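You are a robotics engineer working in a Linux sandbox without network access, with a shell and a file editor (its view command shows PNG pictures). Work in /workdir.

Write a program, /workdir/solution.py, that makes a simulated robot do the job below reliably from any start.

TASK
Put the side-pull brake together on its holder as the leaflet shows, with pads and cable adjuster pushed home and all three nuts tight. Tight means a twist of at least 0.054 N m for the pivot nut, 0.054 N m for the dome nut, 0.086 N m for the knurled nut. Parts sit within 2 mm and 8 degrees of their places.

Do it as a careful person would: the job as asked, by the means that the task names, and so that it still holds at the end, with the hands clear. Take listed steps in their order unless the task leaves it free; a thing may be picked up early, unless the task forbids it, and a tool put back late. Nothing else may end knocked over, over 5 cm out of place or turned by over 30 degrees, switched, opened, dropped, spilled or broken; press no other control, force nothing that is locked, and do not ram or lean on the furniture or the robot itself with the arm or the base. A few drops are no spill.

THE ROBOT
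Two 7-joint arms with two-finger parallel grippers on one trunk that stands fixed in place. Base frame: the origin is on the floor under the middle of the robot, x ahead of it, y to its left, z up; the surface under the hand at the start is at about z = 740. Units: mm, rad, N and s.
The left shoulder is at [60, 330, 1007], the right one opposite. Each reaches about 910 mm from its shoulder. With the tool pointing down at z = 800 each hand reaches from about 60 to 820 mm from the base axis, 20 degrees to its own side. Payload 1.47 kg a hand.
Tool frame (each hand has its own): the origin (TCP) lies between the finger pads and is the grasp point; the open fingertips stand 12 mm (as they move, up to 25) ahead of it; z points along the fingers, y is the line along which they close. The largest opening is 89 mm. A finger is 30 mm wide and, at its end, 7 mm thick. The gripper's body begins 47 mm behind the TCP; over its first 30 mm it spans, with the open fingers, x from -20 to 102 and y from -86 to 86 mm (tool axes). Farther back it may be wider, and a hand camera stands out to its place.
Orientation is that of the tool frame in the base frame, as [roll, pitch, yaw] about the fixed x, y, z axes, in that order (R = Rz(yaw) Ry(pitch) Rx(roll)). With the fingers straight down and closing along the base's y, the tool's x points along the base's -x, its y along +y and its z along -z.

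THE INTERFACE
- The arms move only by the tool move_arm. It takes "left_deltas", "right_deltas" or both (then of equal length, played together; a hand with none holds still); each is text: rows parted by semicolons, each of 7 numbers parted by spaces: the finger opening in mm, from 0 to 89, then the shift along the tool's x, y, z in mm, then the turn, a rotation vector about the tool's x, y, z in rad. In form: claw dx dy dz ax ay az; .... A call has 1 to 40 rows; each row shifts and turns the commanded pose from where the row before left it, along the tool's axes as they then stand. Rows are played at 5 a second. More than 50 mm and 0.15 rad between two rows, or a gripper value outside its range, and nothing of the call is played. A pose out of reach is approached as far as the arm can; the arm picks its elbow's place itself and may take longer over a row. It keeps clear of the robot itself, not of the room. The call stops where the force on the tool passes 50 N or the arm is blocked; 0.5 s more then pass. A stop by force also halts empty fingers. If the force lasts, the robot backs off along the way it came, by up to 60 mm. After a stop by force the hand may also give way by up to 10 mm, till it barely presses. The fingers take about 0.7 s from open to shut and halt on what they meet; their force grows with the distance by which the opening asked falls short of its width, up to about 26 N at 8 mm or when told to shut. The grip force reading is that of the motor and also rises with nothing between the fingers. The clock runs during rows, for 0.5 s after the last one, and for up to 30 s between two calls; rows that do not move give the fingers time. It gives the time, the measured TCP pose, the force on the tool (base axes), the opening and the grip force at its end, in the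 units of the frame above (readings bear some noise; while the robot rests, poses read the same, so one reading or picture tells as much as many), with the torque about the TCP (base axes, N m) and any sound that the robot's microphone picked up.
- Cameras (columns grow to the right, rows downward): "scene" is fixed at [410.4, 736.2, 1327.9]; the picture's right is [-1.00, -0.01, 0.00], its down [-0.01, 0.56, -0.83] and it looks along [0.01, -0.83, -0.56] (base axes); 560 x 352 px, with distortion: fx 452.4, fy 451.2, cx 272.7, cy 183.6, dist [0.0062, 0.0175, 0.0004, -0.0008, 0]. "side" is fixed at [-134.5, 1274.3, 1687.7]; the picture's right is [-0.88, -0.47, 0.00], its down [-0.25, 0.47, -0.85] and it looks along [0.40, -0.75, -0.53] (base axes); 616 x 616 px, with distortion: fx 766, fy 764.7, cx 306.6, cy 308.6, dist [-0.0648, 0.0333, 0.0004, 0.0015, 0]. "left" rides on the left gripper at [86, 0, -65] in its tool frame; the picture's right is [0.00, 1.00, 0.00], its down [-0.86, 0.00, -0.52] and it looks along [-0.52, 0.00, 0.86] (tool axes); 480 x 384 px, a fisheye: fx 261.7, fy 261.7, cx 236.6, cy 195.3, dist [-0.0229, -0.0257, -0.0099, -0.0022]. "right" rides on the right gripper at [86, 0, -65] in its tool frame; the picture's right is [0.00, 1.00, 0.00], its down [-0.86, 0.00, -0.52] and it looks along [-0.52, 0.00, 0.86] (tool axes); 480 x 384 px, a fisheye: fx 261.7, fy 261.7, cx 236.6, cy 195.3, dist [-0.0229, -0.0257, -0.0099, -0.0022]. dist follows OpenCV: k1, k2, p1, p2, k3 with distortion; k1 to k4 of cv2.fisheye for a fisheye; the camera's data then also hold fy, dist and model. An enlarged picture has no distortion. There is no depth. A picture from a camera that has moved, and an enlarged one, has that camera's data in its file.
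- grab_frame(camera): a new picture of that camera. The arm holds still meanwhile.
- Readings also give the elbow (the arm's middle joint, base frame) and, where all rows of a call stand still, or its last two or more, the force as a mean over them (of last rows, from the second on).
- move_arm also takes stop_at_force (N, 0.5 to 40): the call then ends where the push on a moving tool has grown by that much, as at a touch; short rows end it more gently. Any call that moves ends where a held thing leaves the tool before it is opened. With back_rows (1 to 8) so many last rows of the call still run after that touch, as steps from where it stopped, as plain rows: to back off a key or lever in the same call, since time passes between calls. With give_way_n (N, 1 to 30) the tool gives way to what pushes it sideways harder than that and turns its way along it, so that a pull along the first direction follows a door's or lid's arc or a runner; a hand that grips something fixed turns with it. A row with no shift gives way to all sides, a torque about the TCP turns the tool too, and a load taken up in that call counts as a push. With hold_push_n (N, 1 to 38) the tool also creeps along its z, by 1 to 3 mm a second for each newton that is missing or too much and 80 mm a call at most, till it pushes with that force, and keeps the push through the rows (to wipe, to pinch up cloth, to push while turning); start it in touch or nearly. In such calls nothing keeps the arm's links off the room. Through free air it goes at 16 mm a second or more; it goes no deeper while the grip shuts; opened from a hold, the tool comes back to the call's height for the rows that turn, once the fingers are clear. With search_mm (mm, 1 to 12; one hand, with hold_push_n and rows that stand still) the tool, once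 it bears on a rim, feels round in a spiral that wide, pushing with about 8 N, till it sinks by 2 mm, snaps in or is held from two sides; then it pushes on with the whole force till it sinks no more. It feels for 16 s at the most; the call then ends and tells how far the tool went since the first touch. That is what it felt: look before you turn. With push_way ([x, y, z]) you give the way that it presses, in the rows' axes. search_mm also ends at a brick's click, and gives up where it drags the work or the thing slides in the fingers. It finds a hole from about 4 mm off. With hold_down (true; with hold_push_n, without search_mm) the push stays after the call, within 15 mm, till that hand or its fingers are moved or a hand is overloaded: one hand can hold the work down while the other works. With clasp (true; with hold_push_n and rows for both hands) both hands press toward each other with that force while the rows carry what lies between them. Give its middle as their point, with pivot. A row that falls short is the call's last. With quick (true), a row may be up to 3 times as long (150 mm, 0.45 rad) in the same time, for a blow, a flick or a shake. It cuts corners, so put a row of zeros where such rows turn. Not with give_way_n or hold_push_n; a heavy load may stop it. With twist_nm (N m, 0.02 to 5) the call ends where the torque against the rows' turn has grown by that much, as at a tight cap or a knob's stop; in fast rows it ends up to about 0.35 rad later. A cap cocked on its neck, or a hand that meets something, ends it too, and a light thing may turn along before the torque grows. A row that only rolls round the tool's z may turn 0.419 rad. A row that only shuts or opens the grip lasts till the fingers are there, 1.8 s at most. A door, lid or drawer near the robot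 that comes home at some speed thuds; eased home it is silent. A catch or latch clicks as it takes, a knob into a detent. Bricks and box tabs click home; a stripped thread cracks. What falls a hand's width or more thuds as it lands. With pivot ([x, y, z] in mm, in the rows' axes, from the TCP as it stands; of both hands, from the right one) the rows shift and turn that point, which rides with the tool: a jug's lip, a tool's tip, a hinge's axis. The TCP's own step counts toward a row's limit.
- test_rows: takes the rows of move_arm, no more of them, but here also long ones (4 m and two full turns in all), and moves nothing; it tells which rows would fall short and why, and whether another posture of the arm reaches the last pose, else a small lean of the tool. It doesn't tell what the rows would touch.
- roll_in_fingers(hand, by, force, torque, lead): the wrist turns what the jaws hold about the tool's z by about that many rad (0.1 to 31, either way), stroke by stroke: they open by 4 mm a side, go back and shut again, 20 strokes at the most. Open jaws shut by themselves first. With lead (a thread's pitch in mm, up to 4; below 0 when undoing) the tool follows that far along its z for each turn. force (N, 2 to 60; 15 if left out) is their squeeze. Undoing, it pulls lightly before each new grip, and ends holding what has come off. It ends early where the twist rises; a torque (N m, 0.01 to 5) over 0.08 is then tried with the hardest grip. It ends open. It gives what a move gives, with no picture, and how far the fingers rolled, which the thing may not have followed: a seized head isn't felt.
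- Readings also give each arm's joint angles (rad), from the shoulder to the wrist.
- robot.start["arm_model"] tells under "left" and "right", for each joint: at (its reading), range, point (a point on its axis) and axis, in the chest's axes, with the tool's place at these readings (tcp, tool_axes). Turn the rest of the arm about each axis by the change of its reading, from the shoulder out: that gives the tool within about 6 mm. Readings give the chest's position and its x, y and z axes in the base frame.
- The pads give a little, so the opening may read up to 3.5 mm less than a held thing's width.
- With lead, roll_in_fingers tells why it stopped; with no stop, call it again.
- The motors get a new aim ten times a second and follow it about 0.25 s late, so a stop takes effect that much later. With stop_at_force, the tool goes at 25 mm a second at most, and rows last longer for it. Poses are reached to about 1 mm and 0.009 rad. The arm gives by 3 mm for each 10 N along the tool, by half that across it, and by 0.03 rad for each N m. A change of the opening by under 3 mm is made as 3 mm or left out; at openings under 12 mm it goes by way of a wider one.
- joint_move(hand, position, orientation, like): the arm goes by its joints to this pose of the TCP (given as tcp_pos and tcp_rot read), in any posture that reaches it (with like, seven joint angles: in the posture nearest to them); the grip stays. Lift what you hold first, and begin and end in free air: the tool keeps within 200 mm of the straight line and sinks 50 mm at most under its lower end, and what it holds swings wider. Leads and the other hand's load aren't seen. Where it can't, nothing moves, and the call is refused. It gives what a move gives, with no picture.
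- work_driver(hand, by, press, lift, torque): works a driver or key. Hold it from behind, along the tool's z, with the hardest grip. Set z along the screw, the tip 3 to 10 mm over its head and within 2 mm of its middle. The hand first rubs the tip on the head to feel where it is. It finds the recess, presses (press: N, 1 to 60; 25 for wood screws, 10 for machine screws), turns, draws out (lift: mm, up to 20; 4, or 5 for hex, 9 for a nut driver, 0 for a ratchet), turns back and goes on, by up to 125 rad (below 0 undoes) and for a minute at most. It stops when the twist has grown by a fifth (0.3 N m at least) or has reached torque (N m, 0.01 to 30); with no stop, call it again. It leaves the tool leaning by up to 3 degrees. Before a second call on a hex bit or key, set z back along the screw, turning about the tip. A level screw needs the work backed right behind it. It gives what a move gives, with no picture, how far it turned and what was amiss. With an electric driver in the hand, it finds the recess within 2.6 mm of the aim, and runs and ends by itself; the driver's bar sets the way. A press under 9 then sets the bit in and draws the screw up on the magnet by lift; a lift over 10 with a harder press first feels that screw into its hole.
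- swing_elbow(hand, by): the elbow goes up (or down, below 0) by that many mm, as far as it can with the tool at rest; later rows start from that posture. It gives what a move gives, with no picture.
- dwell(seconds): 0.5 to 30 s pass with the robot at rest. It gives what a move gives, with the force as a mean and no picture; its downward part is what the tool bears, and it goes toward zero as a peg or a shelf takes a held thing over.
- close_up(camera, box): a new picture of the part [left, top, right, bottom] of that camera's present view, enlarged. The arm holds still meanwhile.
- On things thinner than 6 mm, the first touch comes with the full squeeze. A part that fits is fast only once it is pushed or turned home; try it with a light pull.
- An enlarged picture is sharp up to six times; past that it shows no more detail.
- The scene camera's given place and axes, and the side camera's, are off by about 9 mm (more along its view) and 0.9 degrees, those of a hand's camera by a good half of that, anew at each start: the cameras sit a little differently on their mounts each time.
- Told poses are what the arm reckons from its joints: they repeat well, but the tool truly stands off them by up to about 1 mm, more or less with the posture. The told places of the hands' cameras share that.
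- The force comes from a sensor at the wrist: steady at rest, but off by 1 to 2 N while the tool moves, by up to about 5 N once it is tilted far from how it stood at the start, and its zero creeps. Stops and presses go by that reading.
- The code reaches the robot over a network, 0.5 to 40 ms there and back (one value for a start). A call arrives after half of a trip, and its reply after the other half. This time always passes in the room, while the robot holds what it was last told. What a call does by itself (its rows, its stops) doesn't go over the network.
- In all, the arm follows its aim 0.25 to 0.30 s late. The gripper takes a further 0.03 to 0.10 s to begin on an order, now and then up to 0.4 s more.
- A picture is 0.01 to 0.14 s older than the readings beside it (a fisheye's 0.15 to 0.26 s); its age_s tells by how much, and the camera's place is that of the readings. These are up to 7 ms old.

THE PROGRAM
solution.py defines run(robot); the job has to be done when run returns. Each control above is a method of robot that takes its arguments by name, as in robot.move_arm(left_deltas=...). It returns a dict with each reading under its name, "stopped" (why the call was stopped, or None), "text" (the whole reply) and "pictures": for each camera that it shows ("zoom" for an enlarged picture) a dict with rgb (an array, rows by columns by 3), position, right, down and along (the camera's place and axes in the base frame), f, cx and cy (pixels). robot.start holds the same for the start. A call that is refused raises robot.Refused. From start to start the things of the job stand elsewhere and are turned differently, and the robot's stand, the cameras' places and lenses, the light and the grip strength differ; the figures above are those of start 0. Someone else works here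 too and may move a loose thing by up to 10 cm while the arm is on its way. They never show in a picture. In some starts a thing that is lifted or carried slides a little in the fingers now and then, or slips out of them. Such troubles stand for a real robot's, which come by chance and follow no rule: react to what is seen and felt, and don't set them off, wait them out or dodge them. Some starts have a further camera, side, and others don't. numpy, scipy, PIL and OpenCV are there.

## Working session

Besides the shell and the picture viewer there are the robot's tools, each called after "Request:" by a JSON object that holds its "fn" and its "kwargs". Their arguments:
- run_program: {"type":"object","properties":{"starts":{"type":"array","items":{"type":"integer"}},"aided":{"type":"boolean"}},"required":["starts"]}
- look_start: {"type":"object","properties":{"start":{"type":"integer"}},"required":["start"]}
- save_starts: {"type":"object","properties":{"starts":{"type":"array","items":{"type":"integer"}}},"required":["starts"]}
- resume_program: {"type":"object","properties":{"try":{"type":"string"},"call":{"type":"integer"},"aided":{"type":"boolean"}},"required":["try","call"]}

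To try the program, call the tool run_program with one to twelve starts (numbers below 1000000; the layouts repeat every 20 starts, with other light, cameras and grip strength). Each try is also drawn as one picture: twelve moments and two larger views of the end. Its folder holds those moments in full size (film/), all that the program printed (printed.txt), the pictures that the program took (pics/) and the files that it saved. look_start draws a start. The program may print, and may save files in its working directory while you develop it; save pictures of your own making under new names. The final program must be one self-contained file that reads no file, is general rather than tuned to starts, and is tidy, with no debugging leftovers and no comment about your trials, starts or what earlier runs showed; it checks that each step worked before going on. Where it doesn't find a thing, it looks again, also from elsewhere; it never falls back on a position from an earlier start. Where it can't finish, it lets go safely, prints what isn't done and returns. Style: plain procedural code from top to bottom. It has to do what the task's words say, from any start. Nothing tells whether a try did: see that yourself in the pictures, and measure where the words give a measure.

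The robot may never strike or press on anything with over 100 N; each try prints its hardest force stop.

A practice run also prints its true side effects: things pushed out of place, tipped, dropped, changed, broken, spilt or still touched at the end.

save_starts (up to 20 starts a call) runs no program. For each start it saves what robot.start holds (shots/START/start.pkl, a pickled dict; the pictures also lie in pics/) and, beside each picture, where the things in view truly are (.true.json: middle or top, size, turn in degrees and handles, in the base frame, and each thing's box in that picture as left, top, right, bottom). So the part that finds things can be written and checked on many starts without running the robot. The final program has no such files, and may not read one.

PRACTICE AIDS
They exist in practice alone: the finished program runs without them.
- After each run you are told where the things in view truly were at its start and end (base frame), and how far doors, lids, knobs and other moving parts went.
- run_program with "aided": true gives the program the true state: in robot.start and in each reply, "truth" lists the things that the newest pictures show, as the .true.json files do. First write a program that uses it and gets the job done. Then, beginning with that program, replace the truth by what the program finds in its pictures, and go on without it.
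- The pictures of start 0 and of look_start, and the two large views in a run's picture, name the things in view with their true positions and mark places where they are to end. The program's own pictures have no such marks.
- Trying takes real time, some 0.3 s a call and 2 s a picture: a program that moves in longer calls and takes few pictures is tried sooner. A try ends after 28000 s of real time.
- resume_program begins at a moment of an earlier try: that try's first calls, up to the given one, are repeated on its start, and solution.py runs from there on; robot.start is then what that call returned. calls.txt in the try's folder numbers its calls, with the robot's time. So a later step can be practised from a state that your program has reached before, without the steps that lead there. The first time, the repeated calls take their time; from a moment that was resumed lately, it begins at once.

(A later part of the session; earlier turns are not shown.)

View /workdir/pics/a.png

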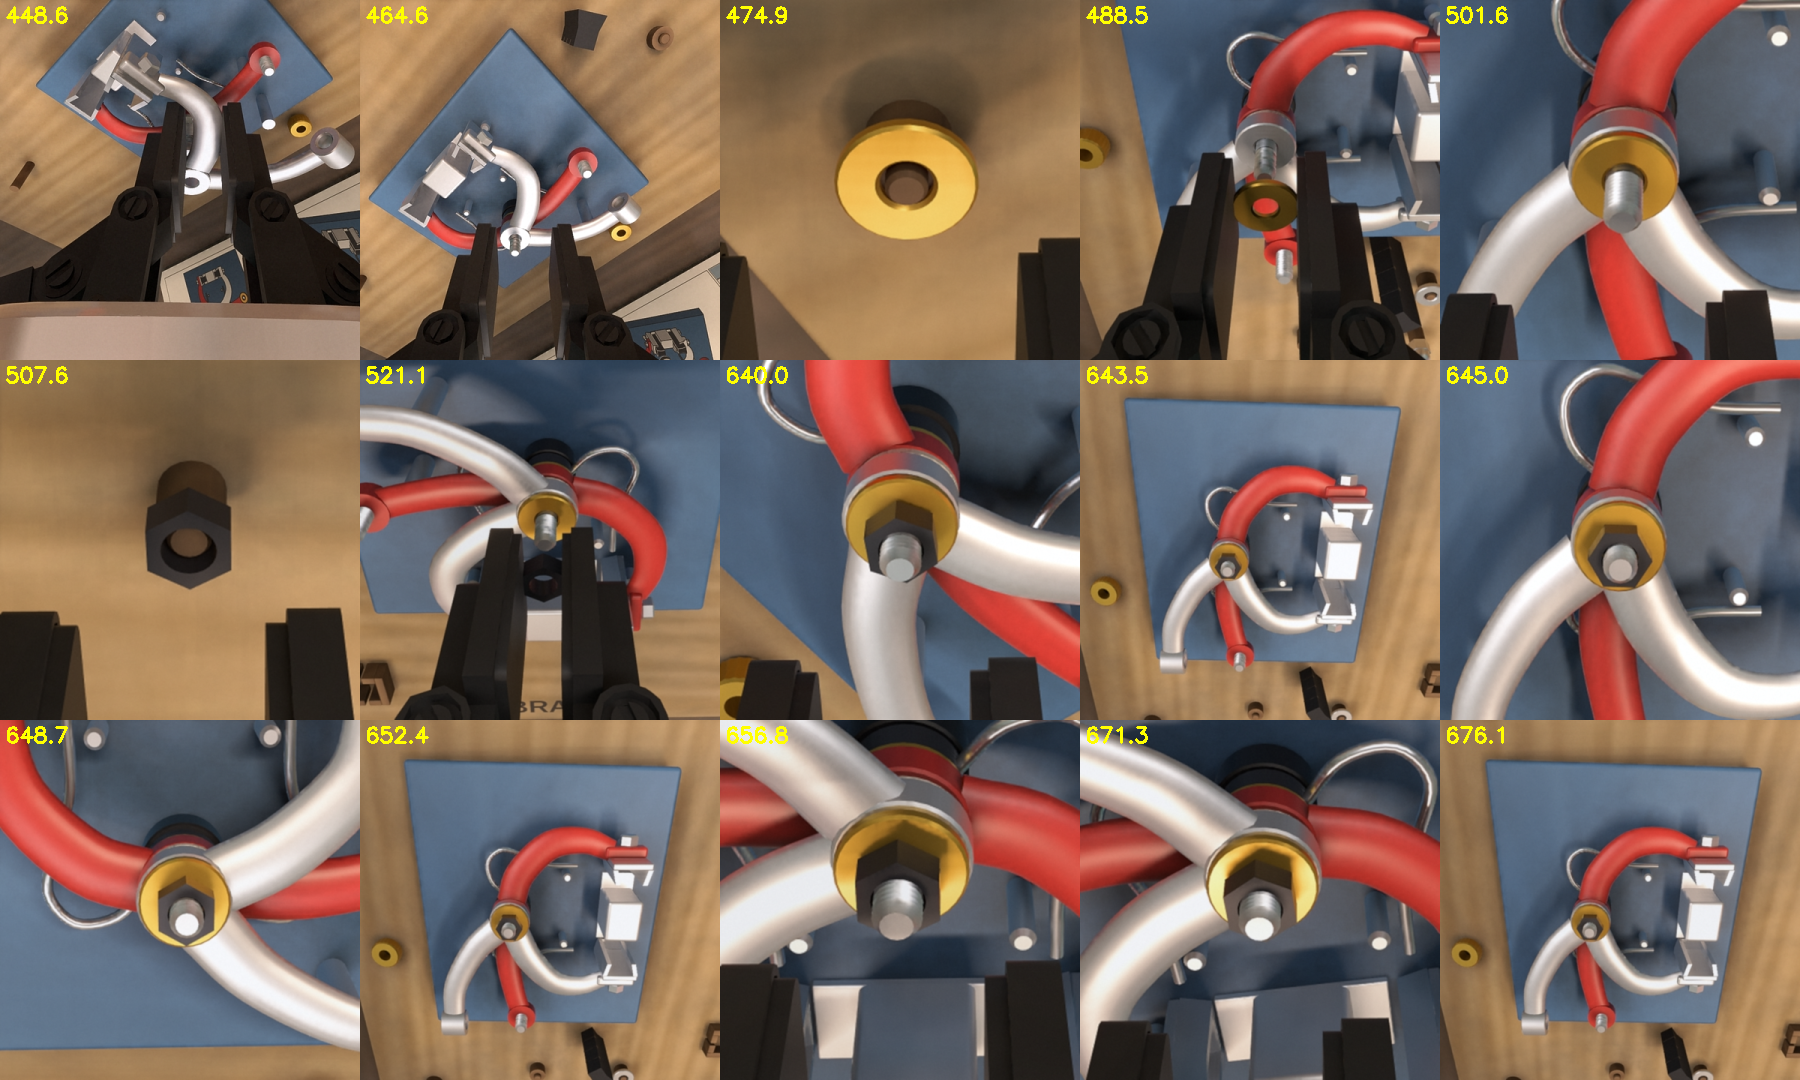

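```bash
cd /workdir && ls && wc -l src/*.py && grep -n "above() < \|past_adjuster\|def is_seated\|def sight_fitted" src/*.py
```

```text
D3.pkl
build.sh
collect.py
dev.py
devhooks.py
exp.py
exp_old.py
final.py
lib0.py
m0.txt
m1.txt
m_holder.py
m_holder2.py
m_holder3.py
m_red.py
m_silver.py
m_small.py
m_small2.py
m_stand.py
mock.py
mont.py
pics
runs
shots
solution.py
solution_v047.py
src
src_bak_0130
src_bak_0330
src_bak_0545
src_bak_0715
src_bak_1040
src_bak_1130
start0
t1.py
t10.py
t11.py
t12.py
t13.py
t14.py
t15.py
t16.py
t17.py
t18.py
t19.py
t2.py
t20.py
t21.py
t22.py
t23.py
t24.py
t25.py
t26.py
t27.py
t28.py
t29.py
t3.py
t30.py
t31.py
t32.py
t33.py
t34.py
t35.py
t4.py
t5.py
t6.py
t7.py
t8.py
t9.py
tr.py
tri.py
  147 src/a_geom.py
  138 src/b_fit.py
  213 src/c_models.py
  240 src/d_motion.py
  154 src/e_look.py
  335 src/f_find.py
  262 src/g_plan.py
  376 src/h_work.py
  185 src/i_job.py
 2050 total
src/f_find.py:291:def sight_fitted(hand, part, view, outs):
src/h_work.py:298:def past_adjuster(hand, low, high):
src/h_work.py:344:        return past_adjuster(hand, *whole) if knurled and above() < 4.8 else whole
src/i_job.py:31:def is_seated(part):
```

```bash
cd /workdir && cat src/h_work.py
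```

```text
# ---------------------------------------------------------------- taking and setting down

def approach(hand, goal, step, limit):
    """Goes straight to goal in short rows; returns whether something was touched on the way."""
    frames = path(hand, [goal], step, 0.02)
    stopped = play(hand, frames, stop_at_force=limit) if frames else None
    if stopped and "as much as was asked" not in stopped:
        raise Trouble(stopped)
    play(hand, [hand.aim] * 2)
    return bool(stopped)


def check_grip(plan, part):
    """Makes sure, after giving the fingers time, that they stand as far apart as the part is wide."""
    least = min(plan.gap - 3.5, 8) if part.kind in ARMS else plan.gap - 3.5
    for _ in range(2):
        if least < width(plan.hand) < plan.gap + 3:
            return
        set_fingers(plan.hand, 0)
    raise Trouble(f"the {part.name} is not in the fingers")


def grasp(plan, part):
    """Closes the fingers on a part after a last look at it from just above."""
    hand, model, pose = plan.hand, part.model, plan.pose
    travel(hand, hand.site @ pose @ plan.grip @ shift(z=-HOVER), plan.opening)
    part.pose, part.last = None, centre(model, pose)
    view = look(hand, apply(hand.site, part.last), model["radius"] + 12)
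    spread = (2, 2, 1, 0.02, 0.02, 0.03) if part.kind in ARMS else (2, 2, 1e-3, 1e-5, 1e-5, 0.04)
    if not on_its_way(part, pose):
        pose, score = judge(hand, part, pose, [view], spread, (22, 15, 10, 6, 4, 3))
        note("hover", part.name, round(score, 2), (centre(model, pose) - part.last).round(1), view["n"])
        if score < 0.38:
            raise Trouble(f"the {part.name} is not where it was")
    goal = hand.site @ pose @ plan.grip
    flat = part.kind in WASHERS and abs(apply(pose @ plan.grip, (0, 0, tip(plan.gap)))[2] - floor_at(part.last)) < 0.6
    move(hand, goal @ shift(z=-20))
    if not approach(hand, goal @ shift(z=-5), 3, 5):
        approach(hand, goal @ shift(z=2 * flat), 1, 3)
    miss = inv(goal) @ tool(hand)
    note("reached", flat, miss[:3, 3].round(2), force(hand))
    if miss[2, 3] < -2:
        raise Trouble(f"the fingers could not get round the {part.name}")
    if flat:
        miss[2, 3] = 0
        play(hand, [hand.aim @ shift(z=0.8)] * 2)
    set_fingers(hand, 0)
    note("closed", width(hand), plan.gap, read(hand, "grasp_force"), force(hand))
    check_grip(plan, part)
    hand.cargo, hand.held, hand.source = part, inv(plan.grip @ shift(miss[0, 3], 0, miss[2, 3])), pose


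def lift(plan, part):
    hand, zero = plan.hand, force(plan.hand)
    move(hand, raised(hand.aim, 5), step=2.5)
    if (force(hand) - zero)[2] < -8:
        hand.held = None
        raise Trouble(f"the {part.name} does not come loose")
    move(hand, raised(hand.aim, 30), step=10)
    check_grip(plan, part)


def let_go(hand):
    hand.held = None
    set_fingers(hand, width(hand) + 6)
    move(hand, hand.aim @ shift(z=-12), step=4)
    move(hand, hand.aim @ shift(z=-33), step=17)


def put_down(hand, part, pose):
    """Sets the held part down at a pose on the site, by touch."""
    goal = hand.site @ pose @ inv(hand.held)
    travel(hand, raised(goal, 14))
    touched = approach(hand, raised(goal, -1.5), 1.2, 3)
    note("put down", touched, (tool(hand) - goal)[:3, 3].round(1), force(hand))
    part.last = centre(part.model, pose)
    let_go(hand)


def take(part):
    """Grips a part so that it can be fitted; one that lies on its side or is hemmed in is first set down anew."""
    handy = [(fitting_plans, 14), (turning_plans, 20), (shifting_plans, 15)]
    choices = [(fitting_plans, 40), (turning_plans, 40), (shifting_plans, 40)]
    for attempt in range(4):
        if part.pose is None:
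            locate(part)
        if on_its_way(part, part.pose):
            planners = choices[:1]
        else:
            planners = choices if attempt else handy + choices
        if not (plan := next(filter(None, (choose(part, *planner) for planner in planners)), None)):
            part.pose, part.last = None, centre(part.model, part.pose)
            break
        grasp(plan, part)
        if plan.fits:
            return plan
        lift(plan, part)
        put_down(plan.hand, part, plan.goal)
    raise Trouble(f"the {part.name} cannot be gripped as it lies")


# ---------------------------------------------------------------- fitting

def carry_along(thing, pose):
    """Notes a new pose for a thing and for all that is fitted to it."""
    for part in world.parts:
        if part.fitted and part.carrier is thing:
            carry_along(part, pose @ inv(thing.pose) @ part.pose)
    thing.pose = pose


def sight_held(hand, part, view):
    """Measures how a part sits in the fingers, and searches more widely if it has slid."""
    pivot = Z * (tip(width(hand)) - 3)

    def held(q):
        return shift(*pivot) @ nudge(q) @ shift(*-pivot) @ hand.held

    def attempt(start, spread):
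        return fit(lambda q: [(view, part.model, inv(hand.mount) @ held(q), own_fingers(hand, view))], start, spread,
                   (16, 11, 7, 5, 3, 3), 4)

    # Only the arms are held so far from their middle that they can swivel.
    arm = part.kind in ARMS
    spread = (1.5, 1, 1.5, 0.05, 0.05, 0.04) if arm else (1.5, 1, 1e-3, 0.01, 0.01 if part.kind in NUTS else 0.05, 0.04)
    q, quality = attempt(np.zeros(6), spread)
    note("held", part.name, q[:3].round(2), np.degrees(q[3:]).round(1), round(quality, 2), view["n"])
    if quality < (0.56 if arm else 0.5):
        starts = [(x, 0, 0) for x in (-8, -5, -2.5, 2.5, 5, 8)]
        if arm:
            starts = [*product((-8, -4, 4, 8), [0], (0, -0.2, 0.2)), *product([0], (0, 4), np.linspace(-0.45, 0.45, 7))]
            spread = (2, 1, 2, 0.05, 0.12, 0.05)
        tries = [attempt((x, 0, z, 0, pitch, 0), spread) for x, z, pitch in starts]
        q, quality = max(tries + [(q, quality + 0.08)], key=lambda t: t[1])
        note("  wider", q[:3].round(2), np.degrees(q[3:]).round(1), round(quality, 2))
    hand.held = held(q)


def sight_holder(hand, view, hiding=()):
    """Measures where the holder stands and how the arms are swung; returns the site's frame as the view has it."""
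    things = [world.holder] + [p for p in world.parts if p.fitted]
    arms = [p for p in things if p.kind in ARMS]
    C, H, hiding = site_in(hand, view), world.holder.pose, own_fingers(hand, view) + list(hiding)

    def swung(p, r):
        """The change of a thing's pose, in the holder's frame."""
        for k, arm in enumerate(arms):
            if p is arm or p.carrier is arm:
                return shift(*r[6 + 3 * k:8 + 3 * k]) @ turn(Z, r[8 + 3 * k])
        return np.eye(4)

    def sights(r):
        frames = [C @ H @ nudge(r) @ swung(p, r) @ inv(H) @ p.pose for p in things]
        return [(view, p.model, T, hiding + [(o.model, U) for o, U in zip(things, frames) if o is not p])
                for p, T in zip(things, frames)]

    spread = np.r_[2, 2, 0.4, 0.002, 0.002, 0.01, [0.2, 0.2, 0.015] * len(arms)]
    r, quality = fit(sights, 0 * spread, spread, (18, 12, 8, 5, 3, 3))
    if quality < 0.3:
        note("holder lost", round(quality, 2), view["n"])
        raise Trouble("the holder is not where it was")
    for arm in arms:
        carry_along(arm, H @ swung(arm, r) @ inv(H) @ arm.pose)
    carry_along(world.holder, H @ shift(*r[:2]) @ turn(Z, r[5]))
    note("holder", r[:3].round(2), round(quality, 2), "at", world.holder.pose[:2, 3].round(1), np.degrees(heading(world.holder.pose[:, 0])).round(1), "arms", [(np.degrees(heading((inv(world.holder.pose) @ a.pose)[:, 0])).round(1), (inv(world.holder.pose) @ a.pose)[:2, 3].round(1)) for a in arms])
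    return hand.site @ H @ nudge(r) @ inv(world.holder.pose)


def advance(hand, way, goal, step, limit):
    """Goes along way as far as goal or till something is felt; returns what is left."""
    approach(hand, shift(*way * (way @ (goal - hand.aim)[:3, 3])) @ hand.aim, step, limit)
    note("advance", round(way @ (goal - tool(hand))[:3, 3], 2), force(hand))
    return way @ (goal - tool(hand))[:3, 3]


def feel_on(hand, way, goal, zero):
    """Feels round for the pin or the slot and pushes on along way once it is found; returns what is left to goal."""
    play(hand, [hand.aim], hold_push_n=3 if hand.cargo.kind in ARMS else 5, search_mm=3,
         push_way=(way @ hand.aim[:3, :3]).round(3).tolist())
    hand.aim = shift(*(zero - force(hand)) / STIFFNESS) @ tool(hand)
    note("feel", round(way @ (goal - tool(hand))[:3, 3], 2), (force(hand) - zero).round(1), snd())
    return way @ (goal - tool(hand))[:3, 3]


def slide_home(hand, way, seated, zero):
    """Slides a part that has entered on to its seat; returns what is left."""
    left = way @ (seated - tool(hand))[:3, 3]
    if left > 5:
        advance(hand, way, shift(*-way * 3) @ seated, 2, 6)
    if left > 0.5 and (left := advance(hand, way, seated, 0.8, 3)) > 2.5:
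        left = feel_on(hand, way, seated, zero)
    return left


def has_swivelled(hand, part):
    """Whether a held part has turned in the fingers since it was last measured."""
    before = hand.held
    sight_held(hand, part, look(hand, (tool(hand) @ before)[:3, 3], 70))
    return np.linalg.norm(rotvec(inv(before) @ hand.held)) > 0.12


def guide_in(plan, part):
    """Brings a held part onto its seat, or a nut onto the start of its thread.

    Returns the tool's frame once the part is seated, and the force reading in free air.
    """
    hand, back = plan.hand, part.back
    rest, site = inv(part.carrier.pose) @ plan.goal, hand.site
    outside = part.travel - back @ (rest - part.seat)[:3, 3]
    depth = min(FREE_ENTRY.get(part.kind, 6.5), outside)

    def tool_at(out):
        return site @ part.carrier.pose @ shift(*back * (outside + out)) @ rest @ inv(hand.held)

    travel(hand, raised(tool_at(9), 2))
    for _ in range(3):
        check_grip(plan, part)
        mouth = (tool_at(0) @ hand.held)[:3, 3]
        view = look(hand, mouth + Z * (6 if part.kind == "pad" else -6), 70 if part.kind in ARMS else 45)
        sight_held(hand, part, view)
        if lean_of(tool_at(0)) > 15:
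            raise Trouble(f"the {part.name} has turned in the fingers")
        site = sight_holder(hand, view, [(part.model, inv(hand.mount) @ hand.held)])
        way = -(site @ part.carrier.pose)[:3, :3] @ back
        move(hand, aim_off(part) @ tool_at(3.5), step=5)
        zero, goal, seated, above = force(hand), tool_at(-depth - 0.5), tool_at(-outside), tool_at(8)
        note("above", (inv(tool_at(0)) @ tool(hand))[:3, 3].round(2))
        left, slipped = advance(hand, way, goal, 0.8, 3), False
        if left > 2 or part.kind == "dome":
            left = feel_on(hand, way, goal, zero)
            slipped = part.kind in ARMS and has_swivelled(hand, part)
        note("entry", (inv(tool_at(0)) @ tool(hand))[:3, 3].round(2), force(hand))
        if left < 2 and not slipped and (left > -2 if part.kind in NUTS else slide_home(hand, way, seated, zero) < 5):
            return seated, zero
        advance(hand, -way, above, 2, 8)
    raise Trouble(f"the {part.name} does not go in")


def press_down(hand, newtons, zero):
    """Pushes down with a force while evening out side forces, and eases off again."""
    trail = [hand.aim]
    for _ in range(14):
        push = force(hand) - zero
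        if push[2] >= newtons:
            break
        deeper = min((newtons + 1.5 - push[2]) / STIFFNESS[2], 4 if push[2] > 2 else 2)
        play(hand, [shift(*0.7 * push[:2] / STIFFNESS[:2], -deeper) @ hand.aim] * 2)
        note("  press", (force(hand) - zero).round(1), (inv(hand.site) @ tool(hand))[:3, 3].round(1), snd())
        trail.append(hand.aim)
    play(hand, trail[-1:] * 2 + trail[::-1] + trail[:1])


def push_pad(hand, top):
    """Pushes a pad home with the shut fingertips; top is the middle of its upper end."""
    goal = stance(top + Z * tip(0), yaw_of(hand, hand.aim))
    hand.opening = 0.0
    move(hand, raised(goal, 9))
    zero = force(hand)
    approach(hand, raised(goal, -4), 1, 3)
    note("top", (tool(hand) - goal)[:3, 3].round(1))
    if (tool(hand) - goal)[2, 3] > -2.5:
        press_down(hand, 30, zero)
    move(hand, raised(hand.aim, 12), step=6)
    hand.opening = 30.0
    move(hand, raised(hand.aim, 28))


def pinch(hand, grips, openings):
    """Lowers the open fingers in the handiest of some tool frames, and takes them through openings there."""
    goal = min(grips, key=lambda T: awkwardness(hand, T))
    travel(hand, raised(goal, 16), openings[0])
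    if not approach(hand, goal, 1.5, 3):
        for opening in (*openings[1:], openings[0]):
            set_fingers(hand, opening)
            note("  pinch", opening, width(hand), (inv(goal) @ tool(hand))[:3, 3].round(1), force(hand))
    move(hand, raised(hand.aim, 30), step=10)


# ---------------------------------------------------------------- turning nuts

def twist(hand):
    return read(hand, "moment")[2]


def wrist_range(hand):
    """The least and the greatest yaw to which the hand can turn where it stands."""
    here, now = hand.aim[:3, 3], yaw_of(hand, hand.aim)
    low, high = (next((yaw for yaw in np.linspace(far, now, 7) if reachable(hand, [stance(here, yaw + spare)])), now)
                 for far, spare in zip(sorted((0.1 * hand.side, 4.6 * hand.side)), (-0.2, 0.15)))
    note("range", round(low, 1), round(high, 1))
    if high - low < 1.4:
        raise Trouble("the wrist has no room to turn")
    return low, high


def past_adjuster(hand, low, high):
    """The widest part of a range of yaws in which the adjuster's shank stays between the fingers' corners."""
    middles = heading((hand.site @ world.holder.pose)[:, 0]) + np.pi * np.arange(-2, 3)
    return max(((max(low, m - 0.6), min(high, m + 0.6)) for m in middles), key=lambda s: round(s[1] - s[0], 1))


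def stroke(hand, start, axis, yaw_end, drop, step, limit):
    """Turns the gripped nut clockwise about a point of its axis, following its thread by at most drop mm.

    Returns whether the turn was cut short.
    """
    span = yaw_of(hand, start) - yaw_end
    angles = [0, *np.arange(0.14, span - 0.02, step), span] if span > 0.02 else [0]
    frames = [shift(*axis - Z * min(a / (2 * np.pi), drop)) @ turn(Z, -a) @ shift(*-axis) @ start for a in angles]
    return bool(play(hand, frames, twist_nm=limit))


def wrench(hand, yaw_end, enough, rest):
    """Turns on in small steps till two readings of the twist are enough or it dies away; returns the lesser."""
    at, yaw, twists = hand.aim[:3, 3], yaw_of(hand, hand.aim), [0, twist(hand) - rest]
    while len(twists) < (16 if max(twists) > 0.04 else 7) and sorted(twists)[-2] < enough:
        if twists[-1] < enough:
            yaw -= 0.05
        if yaw < yaw_end:
            break
        play(hand, [stance(at, yaw)] * 2)
        twists.append(twist(hand) - rest)
    note("  wrench", np.round(twists[1:], 2), round(enough, 3), width(hand))
    return sorted(twists)[-2]


def screw_down(plan, part, seated, zero):
    """Turns a nut that sits on its thread, stroke by stroke, till it is tight.

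    The round knurled nut slips in the fingers once it is snug; it is then worked tight in a number of slow passes.
    """
    hand, wanted, knurled = plan.hand, TIGHT[part.kind], part.kind == "knurled"
    loose, period, margin = (plan.gap + 4, 0.05, wanted) if knurled else (plan.gap + 6, np.pi / 3, 0.06)
    start, axis = hand.aim, np.r_[(seated @ hand.held)[:2, 3], hand.aim[2, 3]]
    whole, rests, passes, turned, snug = wrist_range(hand), [twist(hand)], [], 0.0, False
    hand.held, part.last = None, centre(part.model, seat_of(part))

    def above():
        return max(axis[2] - seated[2, 3] + 0.2, 0)

    def yaws():
        return past_adjuster(hand, *whole) if knurled and above() < 4.8 else whole

    while turned < 2 * np.pi * (part.travel + 2):
        low, rest = yaws()[0], np.median(rests[-5:])
        pace = (0.4, 0.12) if knurled else (0.4, 0.1) if above() > 1.8 else (0.14, 0.06)
        cut_short = stroke(hand, start, axis, yaw_of(hand, start) if snug else low, above(), *pace)
        note("stroke", cut_short, round(turned, 1), round(above(), 1), (force(hand) - zero).round(1), round(twist(hand) - rest, 2), width(hand), snd() and snd()[0][:70])
        if snug or cut_short or twist(hand) - rest > 0.04:
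            most = wrench(hand, low - 0.11, wanted + margin, rest)
            if snug := knurled and most > 0.04:
                passes.append(most)
            elif most >= wanted + margin:
                note("TIGHT", part.name, round(most, 2), "turns", round((turned + yaw_of(hand, start) - yaw_of(hand, hand.aim)) / 6.283, 2), round(above(), 1))
                return
            elif most > wanted:
                margin *= 0.7
            if sum(passes) > (8 if max(passes, default=0) > wanted else 20) * wanted:
                note("TIGHT", part.name, np.round(passes, 2), "turns", round(turned / 6.283, 2))
                if max(passes) <= wanted:
                    print(f"The {part.name} slips in the fingers before it shows the twist asked for.")
                return
        yaw = yaw_of(hand, hand.aim)
        made = max(yaw_of(hand, start) - yaw, 0)
        turned += max(made, 0.5)
        axis[2] -= min(made / (2 * np.pi), above())
        back = np.floor((yaws()[1] - yaw) / period) * period
        frames = [stance(axis, yaw + s * back) for s in (*np.linspace(0, 1, int(abs(back) / 0.38) + 2), 1, 1, 1)]
        play(hand, [hand.aim] + frames, [loose] * len(frames) + [0])
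        check_grip(plan, part)
        rests.append(twist(hand))
        axis[:2] += 0.5 * ((force(hand) - zero) / STIFFNESS)[:2]
        start = stance(axis, yaw + back)
    raise Trouble(f"the {part.name} does not come tight")
```

```bash
cd /workdir && sed -n 255,335p src/f_find.py && cat src/i_job.py
```

```text
    if quality > 0.5:
        world.leaflet = shift(q[0], q[1], -BOARD_THICK) @ turn(Z, q[2])


def search(views, wanted, thorough=False):
    """Looks closely at whatever in the wide views might be one of the wanted parts."""
    for colour in ("brass", "black", "grey", "red"):
        seen = []
        while len(seen) < 5 and (missing := [p for p in wanted if p.pose is None and COLOURS[p.kind] == colour]):
            radii = {60 if p.kind in ARMS else min(p.model["radius"], 12) for p in missing}
            found = [(strength, point) for hand, view in views for radius in radii
                     for strength, point in blobs(hand, view, colour, radius)
                     if (thorough or strength > 0.25) and all(np.linalg.norm(point - p) > 14 for p in seen)]
            if not found:
                break
            note("blobs", colour, [(round(s, 2), p[:2].round()) for s, p in sorted(found, key=lambda b: -b[0])[:4]])
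            seen.append(max(found, key=lambda blob: blob[0])[1])
            examine(missing, seen[-1], thorough)


def seat_of(part):
    return part.carrier.pose @ part.seat


def off_seat(part, point):
    """How far a point is from the line along which a part goes onto its seat, and how far back along it."""
    offset = apply(inv(part.carrier.pose), point) - part.seat[:3, 3]
    return np.linalg.norm(np.cross(offset, part.back)), offset @ part.back


def on_its_way(part, pose):
    """Whether a part at this pose is already on its pin or in its slot."""
    aside, out = off_seat(part, pose[:3, 3])
    return aside < 2.5 and -3 < out < part.travel


def sight_fitted(hand, part, view, outs):
    """A score and the pose of a part on its pin or in its slot, tried at these distances from its seat."""
    tries = []
    for out in outs:
        for angle in (0, 0.35, 0.7) if part.kind in ("nut", "dome") else (0,):
            pose = part.carrier.pose @ shift(*part.back * out) @ part.seat @ turn(Z, angle)
            spread = np.r_[0.7 + 0.8 * part.back, 0.02, 0.08 if part.kind == "adjuster" else 0.02,
                           0.15 if part.kind in NUTS else 0.03]
            pose, quality = refine(hand, part, pose, [view], spread, (12, 8, 5, 3, 3))
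            inside = silhouette(view, part.model["painted"], site_in(hand, view) @ pose)
            colour = (likeness(hand, view, COLOURS[part.kind]) * inside).sum() / max(inside.sum(), 1)
            tries.append((np.sqrt(quality * colour), pose))
    score, pose = max(tries, key=lambda t: t[0])
    note("seat", part.name, round(score, 2), (inv(seat_of(part)) @ pose)[:3, 3].round(2), np.degrees(rotvec(inv(seat_of(part)) @ pose)).round(1), view["n"])
    return score, pose


def look_at_seat(hand, part):
    """Looks for a part on or over its seat from up to two sides; None if it isn't there."""
    score, pose, middle, outs = 0, None, centre(part.model, seat_of(part)), np.arange(0, part.travel, 2.5)
    for yaws in ((1.6, 1.1, 2.1), (0, 3.1, 0.5)):
        if score < 0.66 and (view := go_look(hand, middle, part.model["radius"] + 25, 170, yaws, 0.2)):
            score, pose = max((score, pose), sight_fitted(hand, part, view, outs), key=lambda t: t[0])
    return pose if score > (0.52 if part.kind in ARMS + ("pad",) else 0.42) else None


def locate(part):
    """Finds a part again: on its seat or close to where it last was, else anywhere on the table."""
    hands = world.hands
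    if part.last is not None:
        hand = nearest_hand(part.last)
        hands = sorted(hands, key=lambda h: h is not hand)
        place = np.r_[part.last[:2], floor_at(part.last) + 5]
        if np.linalg.norm((part.last - centre(part.model, seat_of(part)))[:2]) < 30:
            part.pose = look_at_seat(hand, part)
        else:
            examine([part], place, True)
        if part.pose is None:
            search(survey(hand, [place]), [part], part.kind in ARMS)
    for yaws, thorough in (((0, 0.8, 1.6, 2.4, 3.1), part.kind in ARMS), ((2.4, 1.6, 3.1, 0.8), True)):
        for hand in hands:
            if part.pose is None:
                search(survey(hand, None, yaws), [part], thorough)
    if part.pose is None:
        raise Trouble(f"the {part.name} was not found")


# ---------------------------------------------------------------- the job

def list_parts():
    """The parts in the leaflet's order: what carries each, its seat there, and how far it travels onto it."""
    parts = {"holder": world.holder}
    stack = PLATE_TOP + np.cumsum([0, 8, 6, 2, 6, 2, 6, 2, 5])
    for name, kind, carrier, seat, travel in (
            ("pivot spacer", "spacer", "holder", shift(z=stack[0]), BOLT_TOP - stack[0]),
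            ("return spring", "spring", "holder", shift(z=stack[1]), BOLT_TOP - stack[1]),
            ("first brass washer", "brass", "holder", shift(z=stack[2]), BOLT_TOP - stack[2]),
            ("red arm", "red", "holder", shift(z=stack[3]) @ turn(Z, 0.012), BOLT_TOP - stack[3]),
            ("nylon washer", "nylon", "holder", shift(z=stack[4]), BOLT_TOP - stack[4]),
            ("silver arm", "silver", "holder", shift(z=stack[5]) @ turn(Z, -0.012), BOLT_TOP - stack[5]),
            ("second brass washer", "brass", "holder", shift(z=stack[6]), BOLT_TOP - stack[6]),
            ("pivot nut", "nut", "holder", shift(z=stack[7]), BOLT_TOP - stack[7]),
            ("dome nut", "dome", "holder", shift(z=stack[8]), BOLT_TOP - stack[8]),
            ("red arm's pad", "pad", "red arm", shift(SHOE_X, 6.6 - SHOE_BACK, -14) @ turn(Z, -np.pi / 2), 32),
            ("silver arm's pad", "pad", "silver arm", shift(SHOE_X, SHOE_BACK - 6.6, -22) @ turn(Z, np.pi / 2), 32),
            ("cable adjuster", "adjuster", "silver arm", shift(*BARREL[:3, 3]), 17.8),
            ("cable washer", "steel", "red arm", shift(*STUD, 6), STUD_TOP - 6),
            ("knurled nut", "knurled", "red arm", shift(*STUD, 8), STUD_TOP - 8)):
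        home = shift(*PEGS[name], PEG_TOP) if name in PEGS else CRADLE if kind == "adjuster" else None
        parts[name] = SimpleNamespace(name=name, kind=kind, model=MODELS[kind], carrier=parts[carrier], seat=seat,
                                      back=X if kind == "adjuster" else Z, travel=travel, home=home, pose=home,
                                      last=None, tried=[], fitted=False)
    return list(parts.values())[1:]


def is_seated(part):
    if part.pose is None:
        return False
    aside, out = off_seat(part, part.pose[:3, 3])
    askew = np.linalg.norm(rotvec(inv(seat_of(part)) @ part.pose)) if part.kind in KEYED else 0
    return aside < 2.5 and -2.6 < out < (2.6 if part.kind in WASHERS else 1.5) and askew < 0.1


def aim_off(part):
    return np.eye(4)


def fit_part(part):
    """Takes a part, brings it to its seat, makes it fast there and looks whether it sits right."""
    plan = take(part)
    hand, entered = plan.hand, on_its_way(part, plan.pose)
    if entered:
        way, zero = -(hand.site @ part.carrier.pose)[:3, :3] @ part.back, force(hand)
        seated = shift(*way * off_seat(part, plan.pose[:3, 3])[1]) @ hand.aim
        if part.kind in KEYED or part.kind not in NUTS and slide_home(hand, way, seated, zero) > 5:
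            entered = advance(hand, -way, shift(*-way * (part.travel + 2)) @ seated, 2, 8) > 5
    if not entered:
        lift(plan, part)
        seated, zero = guide_in(plan, part)
    if part.kind in NUTS:
        screw_down(plan, part, seated, zero)
    part.last, held = centre(part.model, seat_of(part)), hand.held
    let_go(hand)
    if part.kind == "pad":
        push_pad(hand, apply(seated @ held, 2 * part.model["middle"]))
    elif part.kind == "adjuster":
        # Head and barrel are squeezed together, beside the shank, so that the loose holder takes no push.
        arm = look_over(hand)[0] @ part.carrier.pose
        pinch(hand, [arm @ grip_frame((36.5, 75.9, 2.8), yaw, 25, 4) for yaw in (90, 270)], (38, 0, 0))
    view = look(hand, apply(hand.site, part.last), part.model["radius"] + 20)
    score, part.pose = sight_fitted(hand, part, view, [0])
    if score < 0.55 or not is_seated(part):
        look_over(hand)
        part.pose = look_at_seat(hand, part)
    if not is_seated(part):
        raise Trouble(f"the {part.name} is not on its seat")


def add_part(part):
    """Sees to it that a part is fitted; one that only rests on its pin may have got there already."""
    if part.pose is None:
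        locate(part)
    if part.kind in NUTS + PUSHED or not is_seated(part):
        fit_part(part)
    seat = seat_of(part)
    part.pose, part.fitted = seat @ turn(Z, heading((inv(seat) @ part.pose)[:, 0])), True
    note("DONE", part.name)


def look_over(hand):
    """Measures the holder and the arms from above, and finds the holder anew if it has been moved.

    Returns the site's frame as the view has it, and the view.
    """
    for yaws in ((1.6, 0.8, 0), (0, 2.4, 3.1)):
        if view := go_look(hand, centre(HOLDER, world.holder.pose), 75, 200, yaws, 0.2):
            try:
                return sight_holder(hand, view), view
            except Trouble:
                found = inv(hand.site) @ find_site(hand)[0]
                carry_along(world.holder, shift(*found[:2, 3]) @ turn(Z, heading(found[:, 0])))
    raise Trouble("the holder was not found")


def finish():
    """Sees to it that the adjuster is still home and that the arms are swung in by the rim block."""
    arms = [p for p in world.parts if p.kind in ARMS]
    adjuster = next(p for p in world.parts if p.kind == "adjuster")
    for attempt in range(5):
        hand = world.busy
        site, view = look_over(hand)
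        score, pose = sight_fitted(hand, adjuster, view, (0, 2, 4, 7))
        swings = [side * apply(inv(world.holder.pose) @ arm.pose, (SHOE_X, 0, 0))[1]
                  for side, arm in zip((-1, 1), arms)]
        note("brake", np.round(swings, 2))
        if score < 0.42 or off_seat(adjuster, pose[:3, 3])[1] > 1.1:
            adjuster.pose, adjuster.fitted = pose if score > 0.42 else None, False
            insist(add_part, adjuster)
        elif max(swings) > 0.9 + 0.15 * attempt:
            holder = site @ world.holder.pose
            pinch(hand, [holder @ grip_frame((SHOE_X, 0, 58), yaw, 47, 3) for yaw in (0, 180)], (60, 54, 49, 44))
        else:
            return
    raise Trouble("the adjuster or the arms do not stay in their places")


def get_clear():
    """After trouble: puts back what the hand still holds, unless it is caught, and takes the hand out of the way."""
    hand = world.busy
    if hand.held is not None:
        part, pose = hand.cargo, inv(hand.site) @ tool(hand) @ hand.held
        part.pose, part.last = None, centre(part.model, pose)
        if width(hand) > 4 and not on_its_way(part, pose):
            spot = free_spot(relief(part), part.last, part.model["radius"] + 22)
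            put_down(hand, part, shift(*spot) @ grounded(part, pose) if on_its_way(part, hand.source) else hand.source)
    if hand.opening == 0:
        let_go(hand)
    elif hand.aim[2, 3] < 860:
        move(hand, hand.aim @ shift(z=-HOVER), step=10)


def insist(step, *subjects, tries=5):
    """Does a step; after trouble, gets clear and tries it again."""
    for left in reversed(range(tries)):
        try:
            return step(*subjects)
        except Trouble as trouble:
            note("TROUBLE", trouble)
            for _ in range(3):
                try:
                    get_clear()
                    if step is add_part:
                        look_over(world.busy)
                    break
                except Trouble as again:
                    note("TROUBLE while getting clear", again)
            if not left:
                raise


def assemble():
    views = []
    for hand in world.hands:
        if read(hand, "joint angles")[6] > 0:
            insist(unwind, hand, tries=2)
    for hand in world.hands:
        insist(calibrate, hand, tries=3)
        views += insist(survey, hand)
    find_leaflet(views)
    insist(search, views, world.parts)
    for part in world.parts:
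        insist(add_part, part)
    insist(finish, tries=2)


def run(robot):
    world.robot, world.reply = robot, robot.start
    world.holder = SimpleNamespace(name="holder", kind="holder", model=HOLDER, carrier=None, pose=np.eye(4),
                                   fitted=True)
    world.parts = list_parts()
    world.hands = [new_hand("right"), new_hand("left")]
    world.busy = world.hands[1]
    try:
        assemble()
    except Trouble as trouble:
        print(f"Not finished: {trouble}. Not fitted:", ", ".join(p.name for p in world.parts if not p.fitted) or "none")
    try:
        insist(park, world.busy, tries=3)
    except Trouble as trouble:
        print(f"The hand is not clear of the work: {trouble}.")
```

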